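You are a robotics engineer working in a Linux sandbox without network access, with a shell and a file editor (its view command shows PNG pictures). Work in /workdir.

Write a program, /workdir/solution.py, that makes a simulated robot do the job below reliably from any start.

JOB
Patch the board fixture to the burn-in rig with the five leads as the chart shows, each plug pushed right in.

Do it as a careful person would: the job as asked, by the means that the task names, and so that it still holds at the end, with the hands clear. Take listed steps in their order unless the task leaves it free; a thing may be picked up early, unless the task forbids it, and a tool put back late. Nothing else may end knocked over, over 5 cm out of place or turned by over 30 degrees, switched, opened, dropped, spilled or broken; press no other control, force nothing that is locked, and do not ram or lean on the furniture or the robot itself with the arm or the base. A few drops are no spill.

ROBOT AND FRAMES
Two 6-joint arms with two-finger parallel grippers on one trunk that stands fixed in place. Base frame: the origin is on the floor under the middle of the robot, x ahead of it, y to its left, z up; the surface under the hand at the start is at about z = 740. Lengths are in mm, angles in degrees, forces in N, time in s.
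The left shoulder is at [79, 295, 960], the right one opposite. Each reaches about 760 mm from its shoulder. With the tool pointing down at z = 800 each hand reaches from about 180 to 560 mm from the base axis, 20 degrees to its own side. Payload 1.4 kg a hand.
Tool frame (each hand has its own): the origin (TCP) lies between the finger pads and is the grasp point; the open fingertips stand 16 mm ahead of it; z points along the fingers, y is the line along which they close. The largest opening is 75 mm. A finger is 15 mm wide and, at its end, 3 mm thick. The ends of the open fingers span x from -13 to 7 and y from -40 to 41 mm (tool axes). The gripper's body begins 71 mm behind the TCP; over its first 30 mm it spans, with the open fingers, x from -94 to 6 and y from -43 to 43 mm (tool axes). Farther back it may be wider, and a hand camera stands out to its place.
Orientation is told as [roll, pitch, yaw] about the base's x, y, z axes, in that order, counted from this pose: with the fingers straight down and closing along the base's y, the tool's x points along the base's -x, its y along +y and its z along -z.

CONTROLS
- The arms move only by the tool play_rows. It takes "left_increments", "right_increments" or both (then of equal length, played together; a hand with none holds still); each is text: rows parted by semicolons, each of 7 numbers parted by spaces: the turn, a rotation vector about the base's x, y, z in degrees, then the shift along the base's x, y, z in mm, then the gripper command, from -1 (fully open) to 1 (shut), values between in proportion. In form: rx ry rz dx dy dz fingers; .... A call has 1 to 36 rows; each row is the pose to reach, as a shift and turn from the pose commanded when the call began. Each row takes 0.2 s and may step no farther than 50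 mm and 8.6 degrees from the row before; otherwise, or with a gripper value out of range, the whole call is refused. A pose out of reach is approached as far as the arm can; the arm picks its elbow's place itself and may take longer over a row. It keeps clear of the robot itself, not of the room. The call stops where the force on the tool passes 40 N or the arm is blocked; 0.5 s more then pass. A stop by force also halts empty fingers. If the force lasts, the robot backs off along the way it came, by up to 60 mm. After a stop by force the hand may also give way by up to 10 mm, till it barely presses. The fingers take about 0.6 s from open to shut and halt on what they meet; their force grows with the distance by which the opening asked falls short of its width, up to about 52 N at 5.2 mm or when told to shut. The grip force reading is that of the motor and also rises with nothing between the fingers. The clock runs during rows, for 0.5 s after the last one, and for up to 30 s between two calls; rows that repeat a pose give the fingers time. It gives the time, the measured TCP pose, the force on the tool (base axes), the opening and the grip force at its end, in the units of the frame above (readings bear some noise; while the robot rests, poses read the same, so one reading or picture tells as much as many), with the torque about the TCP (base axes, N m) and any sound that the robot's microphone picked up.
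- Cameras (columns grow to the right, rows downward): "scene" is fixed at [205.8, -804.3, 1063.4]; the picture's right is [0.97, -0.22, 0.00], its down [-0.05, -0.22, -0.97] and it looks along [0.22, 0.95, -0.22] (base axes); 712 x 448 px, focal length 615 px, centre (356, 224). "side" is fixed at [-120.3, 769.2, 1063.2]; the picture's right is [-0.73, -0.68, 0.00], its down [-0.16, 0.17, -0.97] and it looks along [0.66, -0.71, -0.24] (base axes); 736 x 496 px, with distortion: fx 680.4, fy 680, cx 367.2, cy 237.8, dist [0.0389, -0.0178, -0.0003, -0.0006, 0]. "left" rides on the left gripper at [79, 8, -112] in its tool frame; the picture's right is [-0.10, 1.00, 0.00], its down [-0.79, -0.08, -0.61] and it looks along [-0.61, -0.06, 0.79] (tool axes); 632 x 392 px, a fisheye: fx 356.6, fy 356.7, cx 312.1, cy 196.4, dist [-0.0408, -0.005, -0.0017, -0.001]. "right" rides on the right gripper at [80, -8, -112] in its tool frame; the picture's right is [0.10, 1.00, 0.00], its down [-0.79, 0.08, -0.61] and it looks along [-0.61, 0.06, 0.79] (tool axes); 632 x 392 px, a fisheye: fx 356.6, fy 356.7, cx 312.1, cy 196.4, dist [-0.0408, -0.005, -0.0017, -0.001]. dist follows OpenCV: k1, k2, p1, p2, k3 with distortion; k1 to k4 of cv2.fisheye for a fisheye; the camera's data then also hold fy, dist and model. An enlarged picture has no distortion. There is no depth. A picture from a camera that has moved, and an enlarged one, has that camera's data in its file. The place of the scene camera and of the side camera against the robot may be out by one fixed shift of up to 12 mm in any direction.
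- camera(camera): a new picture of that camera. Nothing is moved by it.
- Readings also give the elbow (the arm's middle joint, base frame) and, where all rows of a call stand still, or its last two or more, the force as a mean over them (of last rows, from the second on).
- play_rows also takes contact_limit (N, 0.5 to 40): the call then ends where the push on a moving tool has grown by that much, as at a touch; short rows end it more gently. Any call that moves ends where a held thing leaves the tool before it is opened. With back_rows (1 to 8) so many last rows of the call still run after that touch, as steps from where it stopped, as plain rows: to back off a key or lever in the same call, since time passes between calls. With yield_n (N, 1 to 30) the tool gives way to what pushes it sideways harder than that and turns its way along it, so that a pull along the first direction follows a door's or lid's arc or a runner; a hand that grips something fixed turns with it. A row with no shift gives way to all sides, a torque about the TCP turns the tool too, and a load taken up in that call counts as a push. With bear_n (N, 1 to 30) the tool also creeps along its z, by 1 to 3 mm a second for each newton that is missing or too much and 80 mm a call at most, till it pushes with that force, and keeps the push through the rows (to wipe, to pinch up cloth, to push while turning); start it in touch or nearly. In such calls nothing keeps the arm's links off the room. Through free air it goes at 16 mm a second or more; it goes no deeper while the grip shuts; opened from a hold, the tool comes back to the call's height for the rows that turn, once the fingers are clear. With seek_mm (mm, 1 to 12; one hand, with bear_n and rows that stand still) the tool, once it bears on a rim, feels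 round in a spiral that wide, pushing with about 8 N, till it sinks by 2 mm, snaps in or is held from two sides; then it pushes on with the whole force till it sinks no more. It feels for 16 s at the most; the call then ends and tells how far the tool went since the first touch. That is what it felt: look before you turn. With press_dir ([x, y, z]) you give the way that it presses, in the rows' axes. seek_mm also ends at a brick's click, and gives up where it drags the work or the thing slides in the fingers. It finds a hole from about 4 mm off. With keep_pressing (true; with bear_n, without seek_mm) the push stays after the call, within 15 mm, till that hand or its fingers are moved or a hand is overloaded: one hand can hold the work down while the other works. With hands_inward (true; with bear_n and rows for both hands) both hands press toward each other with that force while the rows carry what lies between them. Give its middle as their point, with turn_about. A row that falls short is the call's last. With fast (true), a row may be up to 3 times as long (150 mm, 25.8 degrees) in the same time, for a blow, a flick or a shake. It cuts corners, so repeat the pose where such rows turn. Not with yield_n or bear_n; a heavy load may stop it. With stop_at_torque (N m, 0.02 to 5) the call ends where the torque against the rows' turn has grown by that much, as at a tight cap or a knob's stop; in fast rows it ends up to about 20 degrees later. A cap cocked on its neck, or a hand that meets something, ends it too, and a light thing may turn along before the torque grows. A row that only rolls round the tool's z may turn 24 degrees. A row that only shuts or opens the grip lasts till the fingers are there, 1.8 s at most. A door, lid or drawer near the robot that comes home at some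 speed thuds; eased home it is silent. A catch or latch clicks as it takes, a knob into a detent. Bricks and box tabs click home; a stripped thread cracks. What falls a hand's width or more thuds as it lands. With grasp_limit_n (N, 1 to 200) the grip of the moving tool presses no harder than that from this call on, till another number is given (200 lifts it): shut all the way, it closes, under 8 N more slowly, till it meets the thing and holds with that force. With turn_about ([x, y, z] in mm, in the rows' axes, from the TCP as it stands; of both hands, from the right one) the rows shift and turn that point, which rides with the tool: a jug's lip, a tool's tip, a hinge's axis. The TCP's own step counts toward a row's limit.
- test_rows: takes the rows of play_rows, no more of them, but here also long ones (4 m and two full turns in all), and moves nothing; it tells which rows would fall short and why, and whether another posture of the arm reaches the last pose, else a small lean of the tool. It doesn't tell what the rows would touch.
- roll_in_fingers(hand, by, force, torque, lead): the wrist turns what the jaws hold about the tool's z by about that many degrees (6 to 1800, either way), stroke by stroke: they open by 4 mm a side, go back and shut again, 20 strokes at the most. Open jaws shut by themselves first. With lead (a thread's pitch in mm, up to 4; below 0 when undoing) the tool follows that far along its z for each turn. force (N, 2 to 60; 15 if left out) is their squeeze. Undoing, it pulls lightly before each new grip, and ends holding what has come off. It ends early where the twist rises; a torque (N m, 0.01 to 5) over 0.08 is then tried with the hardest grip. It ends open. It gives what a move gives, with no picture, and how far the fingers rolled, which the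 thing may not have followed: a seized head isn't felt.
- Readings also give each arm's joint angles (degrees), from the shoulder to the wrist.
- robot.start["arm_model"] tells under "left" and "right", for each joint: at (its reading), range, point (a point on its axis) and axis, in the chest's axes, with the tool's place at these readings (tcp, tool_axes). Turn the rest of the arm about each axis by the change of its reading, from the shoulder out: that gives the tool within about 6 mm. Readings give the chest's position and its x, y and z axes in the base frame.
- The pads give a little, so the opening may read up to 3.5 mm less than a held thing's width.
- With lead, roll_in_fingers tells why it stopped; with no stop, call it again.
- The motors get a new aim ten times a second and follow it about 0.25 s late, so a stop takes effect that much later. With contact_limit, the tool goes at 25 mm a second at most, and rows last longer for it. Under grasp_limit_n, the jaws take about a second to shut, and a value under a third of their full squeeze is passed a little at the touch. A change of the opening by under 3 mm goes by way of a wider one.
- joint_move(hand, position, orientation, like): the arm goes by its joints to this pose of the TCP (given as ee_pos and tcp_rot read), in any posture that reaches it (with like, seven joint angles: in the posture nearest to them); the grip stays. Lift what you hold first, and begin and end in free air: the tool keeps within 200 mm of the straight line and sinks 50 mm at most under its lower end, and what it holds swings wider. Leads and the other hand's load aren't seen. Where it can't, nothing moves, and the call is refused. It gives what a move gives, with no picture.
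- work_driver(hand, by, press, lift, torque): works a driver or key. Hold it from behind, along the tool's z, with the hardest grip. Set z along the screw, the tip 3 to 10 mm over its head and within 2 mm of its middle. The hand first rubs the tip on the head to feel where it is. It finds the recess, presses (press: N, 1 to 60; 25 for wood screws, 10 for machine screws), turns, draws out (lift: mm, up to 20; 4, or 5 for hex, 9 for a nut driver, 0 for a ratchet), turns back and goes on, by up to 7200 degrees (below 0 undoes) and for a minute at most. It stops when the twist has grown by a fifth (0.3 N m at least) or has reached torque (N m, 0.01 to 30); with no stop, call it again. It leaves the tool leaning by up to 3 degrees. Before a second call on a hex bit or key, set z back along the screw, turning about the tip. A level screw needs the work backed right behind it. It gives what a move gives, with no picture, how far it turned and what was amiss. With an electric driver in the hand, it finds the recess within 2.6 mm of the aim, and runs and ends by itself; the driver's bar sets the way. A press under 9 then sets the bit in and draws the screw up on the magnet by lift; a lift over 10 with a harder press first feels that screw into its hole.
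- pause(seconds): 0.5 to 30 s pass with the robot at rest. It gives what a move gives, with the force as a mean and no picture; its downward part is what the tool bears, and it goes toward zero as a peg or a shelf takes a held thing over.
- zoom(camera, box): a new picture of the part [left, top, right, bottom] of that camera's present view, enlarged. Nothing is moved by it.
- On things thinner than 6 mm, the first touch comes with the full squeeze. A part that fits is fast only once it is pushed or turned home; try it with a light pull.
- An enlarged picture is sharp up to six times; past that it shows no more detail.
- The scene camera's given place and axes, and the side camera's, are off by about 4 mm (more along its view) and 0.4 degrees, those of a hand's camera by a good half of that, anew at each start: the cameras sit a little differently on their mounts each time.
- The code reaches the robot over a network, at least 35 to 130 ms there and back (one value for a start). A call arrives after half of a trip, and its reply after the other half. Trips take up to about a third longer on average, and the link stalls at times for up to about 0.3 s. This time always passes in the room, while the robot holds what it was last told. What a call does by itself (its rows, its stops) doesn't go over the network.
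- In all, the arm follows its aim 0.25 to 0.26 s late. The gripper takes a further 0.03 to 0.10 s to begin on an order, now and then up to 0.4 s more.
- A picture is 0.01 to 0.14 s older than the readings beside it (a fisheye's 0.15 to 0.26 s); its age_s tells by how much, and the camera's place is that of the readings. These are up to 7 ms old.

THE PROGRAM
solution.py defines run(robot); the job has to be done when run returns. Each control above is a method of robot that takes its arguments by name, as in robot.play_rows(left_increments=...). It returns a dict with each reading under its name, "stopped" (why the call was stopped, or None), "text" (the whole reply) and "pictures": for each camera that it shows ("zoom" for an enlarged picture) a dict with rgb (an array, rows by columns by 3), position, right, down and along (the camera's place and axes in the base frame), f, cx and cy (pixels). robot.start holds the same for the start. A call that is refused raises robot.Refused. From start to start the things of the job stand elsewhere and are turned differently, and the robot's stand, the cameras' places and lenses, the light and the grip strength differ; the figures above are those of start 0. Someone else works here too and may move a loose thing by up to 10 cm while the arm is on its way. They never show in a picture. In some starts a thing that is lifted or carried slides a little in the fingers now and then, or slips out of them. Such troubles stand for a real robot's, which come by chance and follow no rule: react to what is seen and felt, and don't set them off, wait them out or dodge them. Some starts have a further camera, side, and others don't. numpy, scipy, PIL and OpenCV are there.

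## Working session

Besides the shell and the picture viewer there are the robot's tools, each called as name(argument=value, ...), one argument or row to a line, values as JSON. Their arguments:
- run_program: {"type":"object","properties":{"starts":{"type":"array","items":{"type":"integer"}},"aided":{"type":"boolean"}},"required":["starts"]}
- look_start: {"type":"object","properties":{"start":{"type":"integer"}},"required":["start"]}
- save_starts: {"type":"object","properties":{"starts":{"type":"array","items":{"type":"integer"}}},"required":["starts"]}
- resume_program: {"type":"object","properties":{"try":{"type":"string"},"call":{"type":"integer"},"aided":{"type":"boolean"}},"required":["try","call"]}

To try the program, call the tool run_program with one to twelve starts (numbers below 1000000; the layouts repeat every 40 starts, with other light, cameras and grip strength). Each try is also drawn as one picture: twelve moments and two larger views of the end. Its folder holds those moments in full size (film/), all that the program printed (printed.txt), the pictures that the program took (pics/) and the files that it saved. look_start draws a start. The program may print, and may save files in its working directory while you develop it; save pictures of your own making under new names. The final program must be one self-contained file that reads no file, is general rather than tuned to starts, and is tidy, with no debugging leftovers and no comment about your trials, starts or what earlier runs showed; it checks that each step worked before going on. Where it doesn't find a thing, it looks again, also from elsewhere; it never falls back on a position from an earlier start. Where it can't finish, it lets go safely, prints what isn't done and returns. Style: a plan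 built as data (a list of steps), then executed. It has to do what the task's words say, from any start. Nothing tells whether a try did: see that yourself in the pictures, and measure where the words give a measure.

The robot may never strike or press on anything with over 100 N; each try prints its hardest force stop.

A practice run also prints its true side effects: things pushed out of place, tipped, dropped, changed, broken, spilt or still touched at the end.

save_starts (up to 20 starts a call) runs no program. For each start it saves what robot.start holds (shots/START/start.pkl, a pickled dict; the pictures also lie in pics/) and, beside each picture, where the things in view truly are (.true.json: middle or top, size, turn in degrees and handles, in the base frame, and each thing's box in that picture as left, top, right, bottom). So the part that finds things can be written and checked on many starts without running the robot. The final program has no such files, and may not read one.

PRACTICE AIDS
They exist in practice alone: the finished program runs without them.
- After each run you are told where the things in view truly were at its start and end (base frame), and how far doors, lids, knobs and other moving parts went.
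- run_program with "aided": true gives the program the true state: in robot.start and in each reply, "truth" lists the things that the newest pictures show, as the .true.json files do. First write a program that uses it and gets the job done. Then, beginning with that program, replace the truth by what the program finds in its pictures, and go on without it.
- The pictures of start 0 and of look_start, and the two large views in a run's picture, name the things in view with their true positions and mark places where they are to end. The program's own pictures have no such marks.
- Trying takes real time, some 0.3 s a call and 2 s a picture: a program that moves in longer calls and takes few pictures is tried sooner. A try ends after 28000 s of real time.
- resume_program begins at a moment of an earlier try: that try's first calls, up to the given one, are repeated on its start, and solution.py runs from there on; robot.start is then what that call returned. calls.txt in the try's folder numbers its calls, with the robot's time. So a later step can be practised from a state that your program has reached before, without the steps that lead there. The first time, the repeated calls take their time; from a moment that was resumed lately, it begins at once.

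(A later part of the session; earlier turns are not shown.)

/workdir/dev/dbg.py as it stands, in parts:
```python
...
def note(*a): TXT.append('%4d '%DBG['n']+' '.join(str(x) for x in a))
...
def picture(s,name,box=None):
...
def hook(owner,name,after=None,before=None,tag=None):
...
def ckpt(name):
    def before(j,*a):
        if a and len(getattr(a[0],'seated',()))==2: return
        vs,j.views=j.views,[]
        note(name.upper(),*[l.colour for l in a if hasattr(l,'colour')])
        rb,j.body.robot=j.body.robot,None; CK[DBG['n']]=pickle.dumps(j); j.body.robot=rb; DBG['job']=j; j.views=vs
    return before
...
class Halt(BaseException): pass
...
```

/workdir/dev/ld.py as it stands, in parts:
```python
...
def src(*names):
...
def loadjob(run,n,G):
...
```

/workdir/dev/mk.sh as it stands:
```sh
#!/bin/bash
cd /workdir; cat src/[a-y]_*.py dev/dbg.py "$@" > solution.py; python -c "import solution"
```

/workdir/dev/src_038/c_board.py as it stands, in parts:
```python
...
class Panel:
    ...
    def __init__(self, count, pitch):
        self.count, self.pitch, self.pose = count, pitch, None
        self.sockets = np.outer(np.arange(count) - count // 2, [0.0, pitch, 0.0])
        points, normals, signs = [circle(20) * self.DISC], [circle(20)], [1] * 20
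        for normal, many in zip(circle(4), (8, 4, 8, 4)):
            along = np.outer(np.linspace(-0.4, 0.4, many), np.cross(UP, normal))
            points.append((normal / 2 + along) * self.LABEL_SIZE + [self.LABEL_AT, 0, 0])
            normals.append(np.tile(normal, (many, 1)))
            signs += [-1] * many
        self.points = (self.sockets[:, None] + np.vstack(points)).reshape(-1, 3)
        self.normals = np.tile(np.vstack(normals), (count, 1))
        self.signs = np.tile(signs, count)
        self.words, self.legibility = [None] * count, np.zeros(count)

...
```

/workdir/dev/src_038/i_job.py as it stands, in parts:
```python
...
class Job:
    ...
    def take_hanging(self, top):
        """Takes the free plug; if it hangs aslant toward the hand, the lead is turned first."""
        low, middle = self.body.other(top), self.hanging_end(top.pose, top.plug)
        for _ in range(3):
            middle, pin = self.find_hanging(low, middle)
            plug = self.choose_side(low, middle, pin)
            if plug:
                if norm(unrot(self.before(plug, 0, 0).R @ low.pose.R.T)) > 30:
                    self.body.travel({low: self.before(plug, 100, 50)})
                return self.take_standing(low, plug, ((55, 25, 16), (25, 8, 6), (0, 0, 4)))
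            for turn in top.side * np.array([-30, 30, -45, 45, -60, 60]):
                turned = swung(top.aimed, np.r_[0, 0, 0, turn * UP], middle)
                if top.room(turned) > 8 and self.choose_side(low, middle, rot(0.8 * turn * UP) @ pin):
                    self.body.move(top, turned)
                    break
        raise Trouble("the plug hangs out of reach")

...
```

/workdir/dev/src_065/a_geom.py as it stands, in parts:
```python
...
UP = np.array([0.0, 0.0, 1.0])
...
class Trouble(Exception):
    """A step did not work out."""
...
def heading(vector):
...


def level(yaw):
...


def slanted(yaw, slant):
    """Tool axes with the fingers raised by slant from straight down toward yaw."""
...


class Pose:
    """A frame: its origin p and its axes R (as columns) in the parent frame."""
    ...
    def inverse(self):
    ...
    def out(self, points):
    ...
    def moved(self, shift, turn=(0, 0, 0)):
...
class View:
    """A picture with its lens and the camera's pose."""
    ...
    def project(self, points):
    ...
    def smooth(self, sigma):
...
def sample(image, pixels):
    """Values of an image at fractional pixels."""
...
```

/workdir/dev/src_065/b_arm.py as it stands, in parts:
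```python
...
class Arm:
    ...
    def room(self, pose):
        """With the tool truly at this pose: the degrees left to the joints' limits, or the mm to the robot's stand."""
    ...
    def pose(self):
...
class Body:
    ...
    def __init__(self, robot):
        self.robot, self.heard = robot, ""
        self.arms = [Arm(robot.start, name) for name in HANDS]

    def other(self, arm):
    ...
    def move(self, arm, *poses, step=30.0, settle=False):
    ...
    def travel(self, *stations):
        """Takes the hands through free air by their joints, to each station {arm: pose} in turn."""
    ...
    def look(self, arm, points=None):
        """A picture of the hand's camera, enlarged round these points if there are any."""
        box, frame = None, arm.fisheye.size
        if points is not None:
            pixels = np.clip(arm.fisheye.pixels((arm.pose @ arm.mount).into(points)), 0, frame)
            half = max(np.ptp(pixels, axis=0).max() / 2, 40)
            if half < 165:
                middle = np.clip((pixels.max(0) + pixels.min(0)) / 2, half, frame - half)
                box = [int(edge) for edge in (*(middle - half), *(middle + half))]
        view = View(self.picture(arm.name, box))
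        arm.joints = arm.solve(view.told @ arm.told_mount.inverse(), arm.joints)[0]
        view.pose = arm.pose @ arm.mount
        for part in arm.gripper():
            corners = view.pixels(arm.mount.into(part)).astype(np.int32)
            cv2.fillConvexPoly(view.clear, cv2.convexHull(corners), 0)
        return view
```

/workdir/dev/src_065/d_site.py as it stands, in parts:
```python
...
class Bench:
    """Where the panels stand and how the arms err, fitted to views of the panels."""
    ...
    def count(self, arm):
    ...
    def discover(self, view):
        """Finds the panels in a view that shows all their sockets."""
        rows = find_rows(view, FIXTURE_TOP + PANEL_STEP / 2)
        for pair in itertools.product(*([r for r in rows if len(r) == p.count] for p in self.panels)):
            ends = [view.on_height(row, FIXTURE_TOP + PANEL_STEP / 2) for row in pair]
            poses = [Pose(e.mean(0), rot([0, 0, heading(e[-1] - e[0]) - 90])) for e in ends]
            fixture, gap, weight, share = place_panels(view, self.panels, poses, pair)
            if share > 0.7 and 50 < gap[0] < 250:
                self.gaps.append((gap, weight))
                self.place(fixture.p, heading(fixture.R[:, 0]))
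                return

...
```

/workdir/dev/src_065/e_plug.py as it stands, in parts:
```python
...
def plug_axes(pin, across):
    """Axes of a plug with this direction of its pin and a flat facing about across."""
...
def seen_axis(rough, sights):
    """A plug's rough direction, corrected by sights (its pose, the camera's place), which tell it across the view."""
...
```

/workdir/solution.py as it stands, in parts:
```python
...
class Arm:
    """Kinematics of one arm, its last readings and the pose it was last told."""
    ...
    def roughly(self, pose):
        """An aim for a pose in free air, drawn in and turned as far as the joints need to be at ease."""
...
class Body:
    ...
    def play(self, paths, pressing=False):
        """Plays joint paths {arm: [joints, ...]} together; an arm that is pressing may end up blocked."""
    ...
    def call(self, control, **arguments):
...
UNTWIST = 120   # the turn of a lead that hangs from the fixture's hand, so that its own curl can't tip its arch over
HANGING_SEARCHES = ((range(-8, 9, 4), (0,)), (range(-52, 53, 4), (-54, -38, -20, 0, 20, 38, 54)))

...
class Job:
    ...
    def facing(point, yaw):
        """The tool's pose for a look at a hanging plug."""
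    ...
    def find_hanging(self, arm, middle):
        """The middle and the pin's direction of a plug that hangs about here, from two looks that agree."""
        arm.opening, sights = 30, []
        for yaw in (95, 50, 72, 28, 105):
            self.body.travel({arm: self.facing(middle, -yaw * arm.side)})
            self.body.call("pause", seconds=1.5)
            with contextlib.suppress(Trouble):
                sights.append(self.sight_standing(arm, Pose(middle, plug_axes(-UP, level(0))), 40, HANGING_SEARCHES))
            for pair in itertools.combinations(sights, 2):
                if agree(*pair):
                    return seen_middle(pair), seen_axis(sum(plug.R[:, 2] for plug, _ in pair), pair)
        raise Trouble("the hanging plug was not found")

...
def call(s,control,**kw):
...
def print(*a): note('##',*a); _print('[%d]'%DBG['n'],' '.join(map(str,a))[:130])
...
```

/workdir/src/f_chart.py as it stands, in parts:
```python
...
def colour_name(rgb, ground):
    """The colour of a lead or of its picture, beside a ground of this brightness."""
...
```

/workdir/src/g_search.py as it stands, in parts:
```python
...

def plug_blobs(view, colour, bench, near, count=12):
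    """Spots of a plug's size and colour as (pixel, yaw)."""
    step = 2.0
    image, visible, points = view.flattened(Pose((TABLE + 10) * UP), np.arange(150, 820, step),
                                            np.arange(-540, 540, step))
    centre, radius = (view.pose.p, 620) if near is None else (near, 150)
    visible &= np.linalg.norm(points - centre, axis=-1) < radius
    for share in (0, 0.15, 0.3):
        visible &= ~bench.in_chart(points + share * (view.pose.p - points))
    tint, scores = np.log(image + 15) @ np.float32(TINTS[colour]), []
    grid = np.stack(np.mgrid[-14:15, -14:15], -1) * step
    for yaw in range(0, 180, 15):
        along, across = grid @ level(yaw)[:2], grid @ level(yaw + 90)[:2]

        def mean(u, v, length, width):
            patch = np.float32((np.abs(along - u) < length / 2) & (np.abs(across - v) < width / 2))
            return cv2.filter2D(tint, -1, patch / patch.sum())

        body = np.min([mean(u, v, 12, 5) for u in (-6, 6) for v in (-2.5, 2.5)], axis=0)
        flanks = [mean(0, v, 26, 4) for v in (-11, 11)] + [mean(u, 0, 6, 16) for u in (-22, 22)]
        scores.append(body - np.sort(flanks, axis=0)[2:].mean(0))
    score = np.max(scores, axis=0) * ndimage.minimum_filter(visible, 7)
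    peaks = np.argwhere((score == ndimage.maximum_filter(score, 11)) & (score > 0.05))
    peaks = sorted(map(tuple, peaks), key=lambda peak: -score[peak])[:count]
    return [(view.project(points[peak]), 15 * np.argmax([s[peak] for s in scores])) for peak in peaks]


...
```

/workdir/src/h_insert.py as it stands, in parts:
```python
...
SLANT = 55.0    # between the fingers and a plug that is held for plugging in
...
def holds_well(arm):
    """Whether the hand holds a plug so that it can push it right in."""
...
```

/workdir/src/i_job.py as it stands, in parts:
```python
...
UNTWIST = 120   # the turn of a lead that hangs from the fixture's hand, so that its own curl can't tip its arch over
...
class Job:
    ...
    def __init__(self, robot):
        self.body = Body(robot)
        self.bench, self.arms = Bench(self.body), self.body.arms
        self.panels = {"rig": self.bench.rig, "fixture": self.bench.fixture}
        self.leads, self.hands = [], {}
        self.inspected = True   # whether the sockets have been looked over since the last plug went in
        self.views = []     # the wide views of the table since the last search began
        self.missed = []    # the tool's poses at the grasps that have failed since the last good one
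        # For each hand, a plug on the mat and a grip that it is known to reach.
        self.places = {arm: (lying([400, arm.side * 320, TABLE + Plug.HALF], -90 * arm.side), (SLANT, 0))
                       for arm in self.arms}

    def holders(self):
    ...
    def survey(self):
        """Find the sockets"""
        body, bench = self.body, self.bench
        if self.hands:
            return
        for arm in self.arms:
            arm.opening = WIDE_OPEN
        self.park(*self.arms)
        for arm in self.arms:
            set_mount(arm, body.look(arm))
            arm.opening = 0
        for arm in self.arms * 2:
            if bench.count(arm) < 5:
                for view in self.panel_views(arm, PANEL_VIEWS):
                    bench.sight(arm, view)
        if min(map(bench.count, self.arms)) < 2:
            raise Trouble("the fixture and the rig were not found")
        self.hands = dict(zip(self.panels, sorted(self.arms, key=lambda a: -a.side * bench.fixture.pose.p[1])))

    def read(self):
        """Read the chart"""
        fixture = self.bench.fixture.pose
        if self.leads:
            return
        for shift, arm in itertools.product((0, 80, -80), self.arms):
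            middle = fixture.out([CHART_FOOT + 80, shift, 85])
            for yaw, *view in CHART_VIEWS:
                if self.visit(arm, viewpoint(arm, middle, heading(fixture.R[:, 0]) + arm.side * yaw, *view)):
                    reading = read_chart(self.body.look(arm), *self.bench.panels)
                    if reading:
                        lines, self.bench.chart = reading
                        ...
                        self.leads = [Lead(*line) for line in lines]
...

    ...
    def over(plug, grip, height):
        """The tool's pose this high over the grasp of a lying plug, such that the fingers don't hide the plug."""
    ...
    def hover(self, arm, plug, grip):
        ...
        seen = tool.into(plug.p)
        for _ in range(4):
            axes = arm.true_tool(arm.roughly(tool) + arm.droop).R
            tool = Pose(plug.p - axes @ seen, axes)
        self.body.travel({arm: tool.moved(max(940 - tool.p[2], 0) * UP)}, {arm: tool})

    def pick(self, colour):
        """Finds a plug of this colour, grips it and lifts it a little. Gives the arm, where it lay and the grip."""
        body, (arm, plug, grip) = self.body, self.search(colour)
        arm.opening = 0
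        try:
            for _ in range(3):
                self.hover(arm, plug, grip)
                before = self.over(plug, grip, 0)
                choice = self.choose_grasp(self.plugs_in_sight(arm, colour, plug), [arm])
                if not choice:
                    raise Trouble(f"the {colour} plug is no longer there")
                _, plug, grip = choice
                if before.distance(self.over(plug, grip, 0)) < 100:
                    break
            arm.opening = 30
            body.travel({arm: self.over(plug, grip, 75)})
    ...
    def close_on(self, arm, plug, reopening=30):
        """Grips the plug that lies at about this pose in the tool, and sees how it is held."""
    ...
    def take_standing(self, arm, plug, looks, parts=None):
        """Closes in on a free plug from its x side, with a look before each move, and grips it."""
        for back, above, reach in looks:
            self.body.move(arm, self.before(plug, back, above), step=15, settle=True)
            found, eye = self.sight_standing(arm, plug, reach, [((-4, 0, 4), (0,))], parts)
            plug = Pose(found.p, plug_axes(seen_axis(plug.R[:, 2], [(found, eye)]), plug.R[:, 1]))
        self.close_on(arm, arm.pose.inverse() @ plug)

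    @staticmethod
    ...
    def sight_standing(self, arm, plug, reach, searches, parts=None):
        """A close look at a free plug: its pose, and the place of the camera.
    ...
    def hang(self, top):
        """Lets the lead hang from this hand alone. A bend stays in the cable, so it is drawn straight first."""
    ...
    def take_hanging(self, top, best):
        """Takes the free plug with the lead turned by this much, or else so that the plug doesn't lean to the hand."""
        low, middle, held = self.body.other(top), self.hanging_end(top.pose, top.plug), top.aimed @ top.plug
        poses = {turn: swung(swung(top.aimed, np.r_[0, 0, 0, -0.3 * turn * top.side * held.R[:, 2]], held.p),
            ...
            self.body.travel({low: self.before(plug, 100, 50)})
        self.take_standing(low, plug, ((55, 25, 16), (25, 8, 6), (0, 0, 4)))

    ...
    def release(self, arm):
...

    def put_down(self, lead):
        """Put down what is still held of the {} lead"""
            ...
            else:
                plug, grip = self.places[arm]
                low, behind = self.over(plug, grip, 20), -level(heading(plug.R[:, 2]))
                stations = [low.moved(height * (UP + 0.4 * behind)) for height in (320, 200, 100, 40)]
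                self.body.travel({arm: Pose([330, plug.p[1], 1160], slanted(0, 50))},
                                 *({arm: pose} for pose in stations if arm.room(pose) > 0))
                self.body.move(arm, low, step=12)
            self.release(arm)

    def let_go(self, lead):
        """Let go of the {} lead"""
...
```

```bash
cd /workdir; python - <<'E'
import glob
def sub(l,a,b):
    p=glob.glob(f'src/{l}_*.py')[0]; s=open(p).read(); assert s.count(a)==1,(l,a,s.count(a)); open(p,'w').write(s.replace(a,b))
sub('d','''"""Finds the panels in a view that shows all their sockets."""''','''"""Finds the panels, which stand one behind the other, in a view that shows all their sockets."""''')
sub('d',"if share > 0.7 and 50 < gap[0] < 250:","if share > 0.7 and 50 < gap[0] < 250 and abs(gap[1]) < self.rig.pitch / 2:")
sub('i','''        self.bench, self.arms = Bench(self.body), self.body.arms
        self.panels = {"rig": self.bench.rig, "fixture": self.bench.fixture}
        self.leads, self.hands = [], {}
''','''        self.arms, self.bench = self.body.arms, None
        self.leads, self.panels, self.hands = [], {}, {}
''')
sub('i','''        body, bench = self.body, self.bench
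        if self.hands:
            return
''','''        body, bench = self.body, Bench(self.body)
        self.bench, self.panels = bench, {"rig": bench.rig, "fixture": bench.fixture}
''')
sub('i','''        fixture = self.bench.fixture.pose
        if self.leads:
            return
''','''        fixture = self.bench.fixture.pose
''')
sub('i','''        """Closes in on a free plug from its x side, with a look before each move, and grips it."""
        for back, above, reach in looks:
            self.body.move(arm, self.before(plug, back, above), step=15, settle=True)
            found, eye = self.sight_standing(arm, plug, reach, [((-4, 0, 4), (0,))], parts)
            plug = Pose(found.p, plug_axes(seen_axis(plug.R[:, 2], [(found, eye)]), plug.R[:, 1]))
        self.close_on(arm, arm.pose.inverse() @ plug)
''','''        """Closes in on a free plug from its x side, with a look before each move, and grips it. Gives its colour."""
        colours = []
        for back, above, reach in looks:
            self.body.move(arm, self.before(plug, back, above), step=15, settle=True)
            found, eye = self.sight_standing(arm, plug, reach, [((-4, 0, 4), (0,))], parts)
            plug = Pose(found.p, plug_axes(seen_axis(plug.R[:, 2], [(found, eye)]), plug.R[:, 1]))
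            colours.append(standing_colour(self.body.view, found))
        self.close_on(arm, arm.pose.inverse() @ plug)
        return max(colours, key=colours.count)
''')
sub('b','''        self.robot, self.heard = robot, ""
''','''        self.robot, self.heard, self.view = robot, "", None     # the view is that of the latest look
''')
sub('b',"        view = View(self.picture(arm.name, box))\n","        view = self.view = View(self.picture(arm.name, box))\n")
sub('g','''def plug_blobs(''','''def standing_colour(view, plug):
    """The colour of a plug that is seen from the side, in the shade of the hand."""
    body = sample(view.smooth(1.5), view.project(plug.out(np.outer(np.linspace(-8, 8, 9), UP))))
    return colour_name(np.median(body, axis=0), 0.45 * np.percentile(view.rgb.max(-1), 75))


def plug_blobs(''')
sub('i','''        for _ in range(4):
            if lead.seated or all(map(holds_well, self.arms)):
                return
            top = max(self.holders(), key=holds_well)
            self.hang(top)
            self.take_hanging(top, UNTWIST if top is self.hands["fixture"] and holds_well(top) else 0)
        raise Trouble("the plugs could not be taken properly")
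''','''        for _ in range(4):
            if lead.seated or all(map(holds_well, self.arms)):
                return
            top = max(self.holders(), key=holds_well)
            self.hang(top)
            colour = self.take_hanging(top, UNTWIST if top is self.hands["fixture"] and holds_well(top) else 0)
            if colour != lead.colour:
                self.draw_off(top)
                raise Trouble(f"the {colour} lead came up with it")
        raise Trouble("the plugs could not be taken properly")

    def draw_off(self, top):
        """Draws another lead, which is wound round the one in this hand, away from it and lays it on the mat."""
        low = self.body.other(top)
        with contextlib.suppress(Trouble):
            self.body.travel({low: Pose([300, low.side * 150, 1000], slanted(-60 * low.side, SLANT))},
                             {arm: Pose([330, arm.side * 400, 1180], slanted(0, 30)) for arm in self.arms})
            self.lower(low)
        self.release(low)
''')
sub('i','''        """Takes the free plug with the lead turned by this much, or else so that the plug doesn't lean to the hand."""
''','''        """Takes the free plug and gives its colour.

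        The lead is turned by this much for it, or else so that the plug doesn't lean to the hand.
        """
''')
sub('i',"        self.take_standing(low, plug, ((55","        return self.take_standing(low, plug, ((55")
sub('i','''            else:
                plug, grip = self.places[arm]
                low, behind = self.over(plug, grip, 20), -level(heading(plug.R[:, 2]))
                stations = [low.moved(height * (UP + 0.4 * behind)) for height in (320, 200, 100, 40)]
                self.body.travel({arm: Pose([330, plug.p[1], 1160], slanted(0, 50))},
                                 *({arm: pose} for pose in stations if arm.room(pose) > 0))
                self.body.move(arm, low, step=12)
            self.release(arm)
''','''            else:
                self.lower(arm)
            self.release(arm)
''')
sub('i','''    def put_down(self, lead):''','''    def lower(self, arm):
        """Lowers the lead that hangs from this hand onto the mat."""
        plug, grip = self.places[arm]
        low, behind = self.over(plug, grip, 20), -level(heading(plug.R[:, 2]))
        stations = [low.moved(height * (UP + 0.4 * behind)) for height in (320, 200, 100, 40)]
        self.body.travel({arm: Pose([330, plug.p[1], 1160], slanted(0, 50))},
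                         *({arm: pose} for pose in stations if arm.room(pose) > 0))
        self.body.move(arm, low, step=12)

    def put_down(self, lead):''')
E
sed -n 62,92p src/c_board.py; cat >> dev/dbg.py <<'E'
hook(None,'standing_colour',lambda r,*a:note('  colour',r))
hook(Job,'draw_off',before=ckpt('draw_off'))
E
sed -i 's/rb,j.body.robot=j.body.robot,None;/j.body.view=None; rb,j.body.robot=j.body.robot,None;/' dev/dbg.py
```

```text
def circle(count):
    angles = np.arange(count) * 2 * np.pi / count
    return np.c_[np.cos(angles), np.sin(angles), np.zeros(count)]


# ---------------------------------------------------------------- the two socket panels

PANEL_STEP = 25.0   # the rig's face above the fixture's


class Panel:
    """A row of labelled sockets; origin in the middle one, x away from the labels, z up."""

    DISC, RING, LABEL_AT, LABEL_SIZE = 7.4, 2.6, -18.0, np.array([10.15, 33.1, 0.0])

    def __init__(self, count, pitch, inward):
        self.count, self.pose, self.inward = count, None, inward    # the sign of x toward the other panel
        self.sockets = np.outer(np.arange(count) - count // 2, [0.0, pitch, 0.0])
        points, normals, signs = [circle(20) * self.DISC], [circle(20)], [1] * 20
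        for normal, many in zip(circle(4), (8, 4, 8, 4)):
            along = np.outer(np.linspace(-0.4, 0.4, many), np.cross(UP, normal))
            points.append((normal / 2 + along) * self.LABEL_SIZE + [self.LABEL_AT, 0, 0])
            normals.append(np.tile(normal, (many, 1)))
            signs += [-1] * many
        self.points = (self.sockets[:, None] + np.vstack(points)).reshape(-1, 3)
        self.normals = np.tile(np.vstack(normals), (count, 1))
        self.signs = np.tile(signs, count)
        self.words, self.legibility = [None] * count, np.zeros(count)

    def socket(self, index):
```

```bash
cd /workdir; python - <<'E'
import glob
def sub(l,a,b):
    p=glob.glob(f'src/{l}_*.py')[0]; s=open(p).read(); assert s.count(a)==1,(l,a,s.count(a)); open(p,'w').write(s.replace(a,b))
sub('c',"        self.count, self.pose, self.inward = count, None, inward    # the sign of x toward the other panel\n","        self.count, self.pitch, self.pose = count, pitch, None\n        self.inward = inward    # the sign of x toward the other panel\n")
E
python dev/t38b.py 2>&1 | cut -c1-220 | (head -4; echo ...; tail -4); cat > /tmp/tail39.py <<'E'

def _snap(j,*a):
    for c in ('scene',):
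        cv2.imwrite('snap_%03d_%s.png'%(DBG['n'],c),j.body.robot.camera(camera=c)['pictures'][c]['rgb'][...,::-1]); DBG['n']+=1
hook(Job,'lower',before=_snap,after=lambda r,j,*a:_snap(j))
hook(Job,'draw_off',before=_snap,after=lambda r,j,*a:_snap(j))
def _halt(j,l): _snap(j); raise Halt()
hook(Job,'connect_rig',before=_halt)
E
dev/mk.sh /tmp/tail39.py
```

```text
/006_left.png False [[], []] None
/009_zoom.png False [[], []] None
/012_zoom.png False [[], []] None
/014_zoom.png True [[0, 1, 2, 3, 4], [0, 1, 2, 3, 4, 5, 6]] [418.24 -27.33 771.02]
...
```

run_program(
  starts=[39],
)

```text
start 39: the program ran to its end; ended at 395 s after 165 calls; force stops 0; side effects: patch white lead a is still touched; patch white lead b is still touched; picture: runs/069_start39/film.png
truly, at the start (base frame, mm): red lead middle [340.0, -151.0, 744.0]; red plug middle [347.0, -49.0, 746.0], turned -80.0 degrees; red plug middle [305.0, -52.0, 746.0], turned 176.0 degrees; black lead middle [499.0, 421.0, 744.0]; black plug middle [578.0, 350.0, 746.0], turned 57.0 degrees; black plug middle [541.0, 328.0, 746.0], turned -20.0 degrees; yellow lead middle [375.0, 471.0, 743.0]; yellow plug middle [410.0, 374.0, 746.0], turned -44.0 degrees; yellow plug middle [366.0, 368.0, 746.0], turned -165.0 degrees; blue lead middle [446.0, 387.0, 744.0]; blue plug middle [480.0, 291.0, 746.0], turned -126.0 degrees; blue plug middle [437.0, 283.0, 746.0], turned 175.0 degrees; white lead middle [358.0, -148.0, 744.0]; white plug middle [434.0, -79.0, 746.0], turned -120.0 degrees; white plug middle [399.0, -53.0, 746.0], turned 72.0 degrees
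truly, at the end (base frame, mm): red lead middle [403.0, -387.0, 753.0]; red plug middle [407.0, -336.0, 750.0], turned -146.0 degrees; red plug middle [482.0, -311.0, 746.0], turned 146.0 degrees; black lead middle [499.0, 421.0, 744.0]; black plug middle [578.0, 350.0, 746.0], turned 57.0 degrees; black plug middle [541.0, 328.0, 746.0], turned -20.0 degrees; yellow lead middle [375.0, 471.0, 743.0]; yellow plug middle [410.0, 374.0, 746.0], turned -44.0 degrees; yellow plug middle [366.0, 368.0, 746.0], turned -165.0 degrees; blue lead middle [446.0, 387.0, 744.0]; blue plug middle [480.0, 291.0, 746.0], turned -126.0 degrees; blue plug middle [437.0, 283.0, 746.0], turned 175.0 degrees; white lead middle [344.0, 65.0, 1056.0]; white plug middle [351.0, 64.0, 876.0], turned 58.0 degrees; white plug middle [356.0, 96.0, 1190.0], turned -35.0 degrees; patch chart middle [728.0, 5.0, 873.0], turned -99.0 degrees
[58] Pick up the white lead: the fingers missed the plug
[112] Take the plugs of the white lead in both hands: the fingers missed the plug
[145] Take the plugs of the white lead in both hands: the red lead came up with it
```

```bash
cd /workdir; for d in runs/052* runs/066* runs/067* runs/068* runs/069*; do echo $d $(stat -c '%y' $d/solution.py $d/calls.txt $d/film.png| cut -c12-19) $(wc -l < $d/calls.txt) $(ls -tr $d/pics/* | sed -n '1p;$p' | xargs stat -c '%y' | cut -c12-19); done; grep -vE "lying" runs/069_start39/notes.txt | cut -c1-140 | sed -n 3,80p; python - <<'E'
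import cv2,glob,numpy as np
fs=sorted(glob.glob('runs/069_start39/snap_*'))
ims=[cv2.imread(f) for f in fs]; print(fs,ims[0].shape)
while len(ims)%2: ims.append(0*ims[0])
cv2.imwrite('pics/m.png',np.vstack([np.hstack(ims[i:i+2]) for i in range(0,len(ims),2)]))
E
```

```text
runs/052_start45 09:04:04 00:00:00 00:00:00 455 00:00:00 00:00:00
runs/052_start46 09:04:29 00:00:00 00:00:00 1062 00:00:00 00:00:00
runs/052_start57 09:04:07 00:00:00 00:00:00 458 00:00:00 00:00:00
runs/052_start63 09:04:05 00:00:00 00:00:00 480 00:00:00 00:00:00
runs/052_start83 09:04:31 00:00:00 00:00:00 550 00:00:00 00:00:00
runs/052_start90 09:04:07 00:00:00 00:00:00 479 00:00:00 00:00:00
runs/066_start30 11:32:32 00:00:00 00:00:00 499 00:00:00 00:00:00
runs/066_start31 11:32:37 00:00:00 00:00:00 484 00:00:00 00:00:00
runs/066_start32 11:33:09 00:00:00 00:00:00 512 00:00:00 00:00:00
runs/066_start33 11:32:35 00:00:00 00:00:00 478 00:00:00 00:00:00
runs/066_start34 11:32:35 00:00:00 00:00:00 463 00:00:00 00:00:00
runs/067_start35 12:03:27 00:00:00 00:00:00 434 00:00:00 00:00:00
runs/067_start36 12:03:48 00:00:00 00:00:00 540 00:00:00 00:00:00
runs/067_start37 12:03:28 00:00:00 00:00:00 507 00:00:00 00:00:00
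runs/067_start38 12:03:24 00:00:00 00:00:00 140 00:00:00 00:00:00
runs/067_start39 12:03:29 00:00:00 00:00:00 1093 00:00:00 00:00:00
runs/068_start38 13:21:39 00:00:00 00:00:00 37 00:00:00 00:00:00
runs/069_start39 13:29:51 00:00:00 00:00:00 165 00:00:00 00:00:00
  39 chart [('white', 0, 1), ('yellow', 2, 3), ('blue', 3, 0), ('black', 4, 2), ('red', 6, 4)] [656.3  26.9 740.4] -8
  39 FETCH white
  45  grasp left [408.  -49.  739.6] (55.0, -16)
  50  grasp left [413.7 -51.8 746.9] (55.0, -16)
  58 ## Pick up the white lead: the fingers missed the plug
  58 RECOVER
  65 FETCH white
  73  grasp left [444.6 -73.3 739.6] (90, -8)
  78  grasp left [422.7 -55.4 746.1] (55.0, -8)
  82  grasp left [422.4 -57.  747.5] (55.0, -8)
  90  held left 10.8 [-3.2 -1.  22. ] a56 s-1 r0 from [-3.3 -5.  21.1] a55 s-0 r9 sh0.71 sc0.73
  92 SHARE white
  92 HANG
  98  standing 40 [388.7  64.1 870. ] [ 31.2   2.7 -12.8] tilt [ 2.8 -0.1] sh0.82 sc0.71 
 101  standing 40 [347.1  88.3 881.7] [-10.5  26.9  -1.1] tilt [-2.7  2.5] sh0.94 sc0.73 
 104  standing 40 [347.1  87.9 879.7] [-10.4  26.6  -3. ] tilt [-3.1  1.2] sh0.92 sc0.66 
 104  take yaw 55 tilt 4 az 141
 106  standing 16 [346.2  88.8 882.3] [-1.   0.4  1.7] tilt [-2.7  2.7] sh0.97 sc0.80 
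 106   colour red
 108  standing 6 [349.4  89.6 883.3] [3.2 0.8 1. ] tilt [-2.7  1.8] sh0.95 sc0.76 
 108   colour red
 110  standing 4 [358.1 108.1 884.9] [ 8.7 18.5  1.6] tilt [-2.6  2. ] sh0.86 sc0.56 
 110   colour red
 112 ## Take the plugs of the white lead in both hands: the fingers missed the plug
 112 RECOVER
 117 FETCH white
 117 SHARE white
 117 HANG
 122  standing 40 [344.9  48.  887.3] [-17.   -9.3   0.8] tilt [-1.2 -1.5] sh0.89 sc0.68 
 125  standing 40 [348.8  42.3 891. ] [-13.1 -14.9   4.5] tilt [-1.5  0.3] sh0.72 sc0.66 
 125  take yaw 55 tilt 1 az 168
 127  standing 16 [348.8  41.8 891. ] [2.2 1.6 0.7] tilt [-2.3 -1.2] sh0.92 sc0.79 
 127   colour red
 129  standing 6 [347.3  42.  891.7] [-1.5  0.3  0.7] tilt [-1.   0.9] sh0.85 sc0.81 
 129   colour red
 131  standing 4 [347.7  42.8 891.7] [0.4 0.7 0. ] tilt [-1.4  0.4] sh0.95 sc0.82 
 131   colour red
 133  held right 11.0 [-0.3  0.3 16.1] a55 s0 r-0 from [-0.1  0.3 15.8] a55 s-0 r-0 sh0.89 sc0.75
 134 DRAW_OFF
 135   STOP None [('heard', 'thud')]
 145 ## Take the plugs of the white lead in both hands: the red lead came up with it
 145 RECOVER
 148 FETCH white
 148 SHARE white
 148 HANG
 153  standing 40 [359.   72.6 869.9] [  0.3  16.6 -20. ] tilt [ 3.7 -3. ] sh0.87 sc0.71 
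 156  standing 40 [362.5  68.5 872.8] [  3.7  12.5 -17.1] tilt [-1.6 -2.3] sh0.78 sc0.65 
 156  take yaw 55 tilt 5 az 50
 158  standing 16 [362.2  69.1 874.5] [2.1 3.2 1.8] tilt [3.3 4.6] sh0.72 sc0.66 
 158   colour white
 160  standing 6 [360.   67.2 875.2] [-2.2 -1.9  0.7] tilt [3.3 4.7] sh0.78 sc0.74 
 160   colour white
 162  standing 4 [360.   67.2 875.4] [0.  0.1 0.2] tilt [2.  2.7] sh0.85 sc0.76 
 162   colour white
 164  held right 11.2 [-1.5  0.2 14.5] a55 s-0 r1 from [-1.6  0.1 14.8] a55 s0 r0 sh0.93 sc0.72
 164 SHAPE white
['runs/069_start39/snap_133_scene.png', 'runs/069_start39/snap_135_scene.png', 'runs/069_start39/snap_138_scene.png', 'runs/069_start39/snap_144_scene.png', 'runs/069_start39/snap_164_scene.png'] (448, 712, 3)
```

View /workdir/pics/m.png

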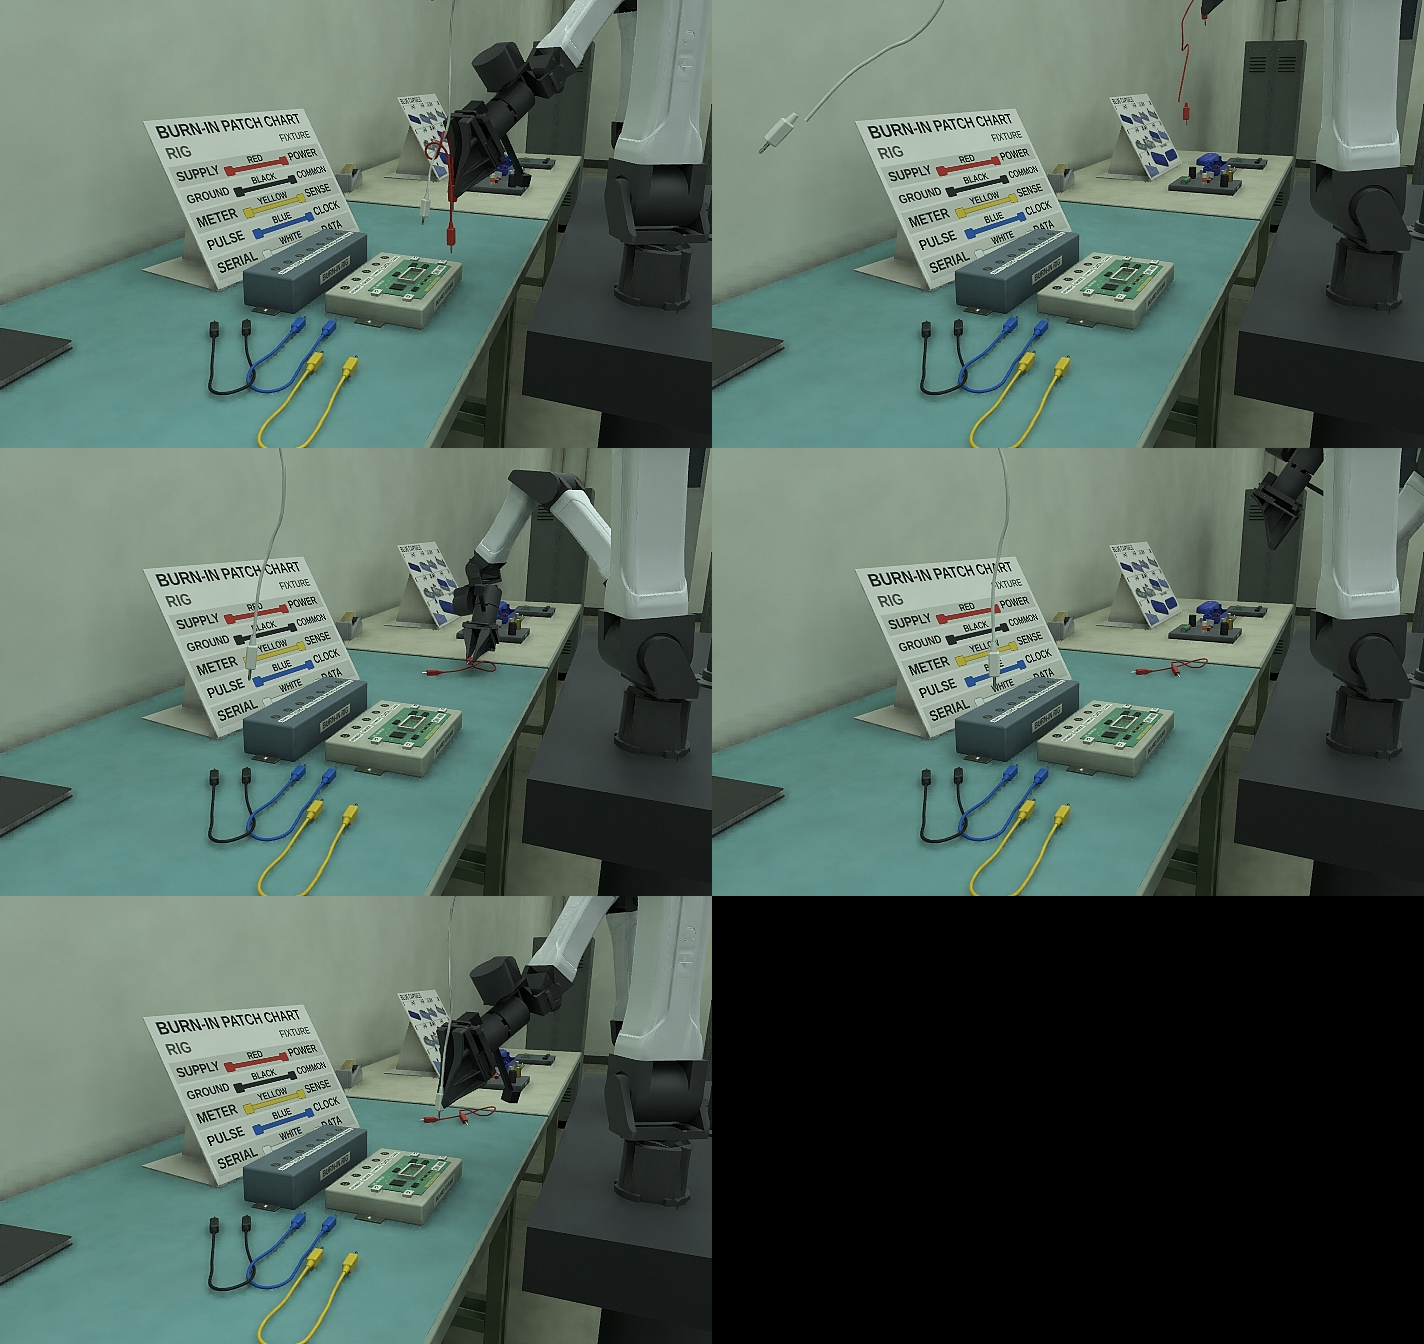

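```bash
cd /workdir; python - <<'E'
import glob
def sub(l,a,b):
    p=glob.glob(f'src/{l}_*.py')[0]; s=open(p).read(); assert s.count(a)==1,(l,a,s.count(a)); open(p,'w').write(s.replace(a,b))
sub('i','''        low = self.body.other(top)
        with contextlib.suppress(Trouble):
            self.body.travel({low: Pose([300, low.side * 150, 1000], slanted(-60 * low.side, SLANT))},
                             {arm: Pose([330, arm.side * 400, 1180], slanted(0, 30)) for arm in self.arms})
            self.lower(low)
''','''        body, low = self.body, self.body.other(top)
        apart = {arm: Pose([330, arm.side * 400, 1180], slanted(0, 30)) for arm in self.arms}
        with contextlib.suppress(Trouble):
            for poses in ({low: Pose([300, low.side * 150, 1000], slanted(-60 * low.side, SLANT))}, apart):
                body.play({arm: np.linspace(arm.aim, arm.roughly(pose), 36) for arm, pose in poses.items()})
            self.lower(low)
''')
sub('i','''        for yaw in (95, 50, 72, 28, 105):
            self.body.travel({arm: self.facing(middle, -yaw * arm.side)})
            self.body.call("pause", seconds=1.5)
            with contextlib.suppress(Trouble):
                sights.append(self.sight_standing(arm, Pose(middle, plug_axes(-UP, level(0))), 40, HANGING_SEARCHES))
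''','''        for yaw, rise in HANGING_LOOKS:
            guess = Pose(middle + rise * UP, plug_axes(-UP, level(0)))
            self.body.travel({arm: self.facing(guess.p, -yaw * arm.side)})
            self.body.call("pause", seconds=1.5)
            with contextlib.suppress(Trouble):
                sights.append(self.sight_standing(arm, guess, 40, HANGING_SEARCHES))
''')
sub('i','''HANGING_SEARCHES = (''','''# Looks for a hanging plug: from which yaw, and how much higher, as a loop in the cable makes it shorter.
HANGING_LOOKS = ((95, 0), (50, 0), (72, 0), (28, 0), (105, 0), (95, 60), (50, 60), (72, 60), (95, 115), (60, 115))
HANGING_SEARCHES = (''')
E
cat src/[a-y]_*.py > solution.py; python -c "import solution; print('ok')"; awk 'length>120' solution.py; cp solution.py dev/final_070.py
cd dev; python - <<'E'
from ld import *
exec(src(*'abcdefghij'))
j=loadjob('069_start39',134,globals())
class R:
    def play_rows(s,**k): print({n:len(v.split(';')) for n,v in k.items()}); return {'stopped':None}
j.body.robot=R(); Arm.read=lambda s,r:setattr(s,'joints',s.aim)
j.draw_off(j.arms[0])
for a in j.arms:
  for yaw,rise in HANGING_LOOKS[5:]:
    p=j.facing(np.array([360,-a.side*60,885.+rise]),-yaw*a.side); print(round(a.room(p)),end=' ')
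E
ls /workdir/runs | sed 's/.*start//' | awk '{print $1%40}' | sort -n | uniq -c | awk '{printf "%s:%s ",$2,$1}'; echo; ls /workdir/runs | awk -F_ '$1>=44' | sed 's/.*start//' | sort -nu | tr '\n' ' '
```

```text
ok
{'right_increments': 36}
{'left_increments': 36, 'right_increments': 36}
{'right_increments': 28}
{'right_increments': 5}
{'right_increments': 3}
{'right_increments': 5}
{'right_increments': 5}
{'right_increments': 6}
{'right_increments': 18}
35 44 52 23 57 34 44 51 22 56 0:20 1:6 2:2 3:20 4:1 5:5 6:7 7:1 8:6 9:3 10:5 11:1 12:3 14:9 15:3 17:1 19:7 22:1 23:2 26:4 28:1 30:1 31:1 32:1 33:1 34:1 35:1 36:1 37:1 38:2 39:2 
8 15 30 31 32 33 34 35 36 37 38 39 40 43 45 46 47 48 49 57 62 63 83 84 90 
```

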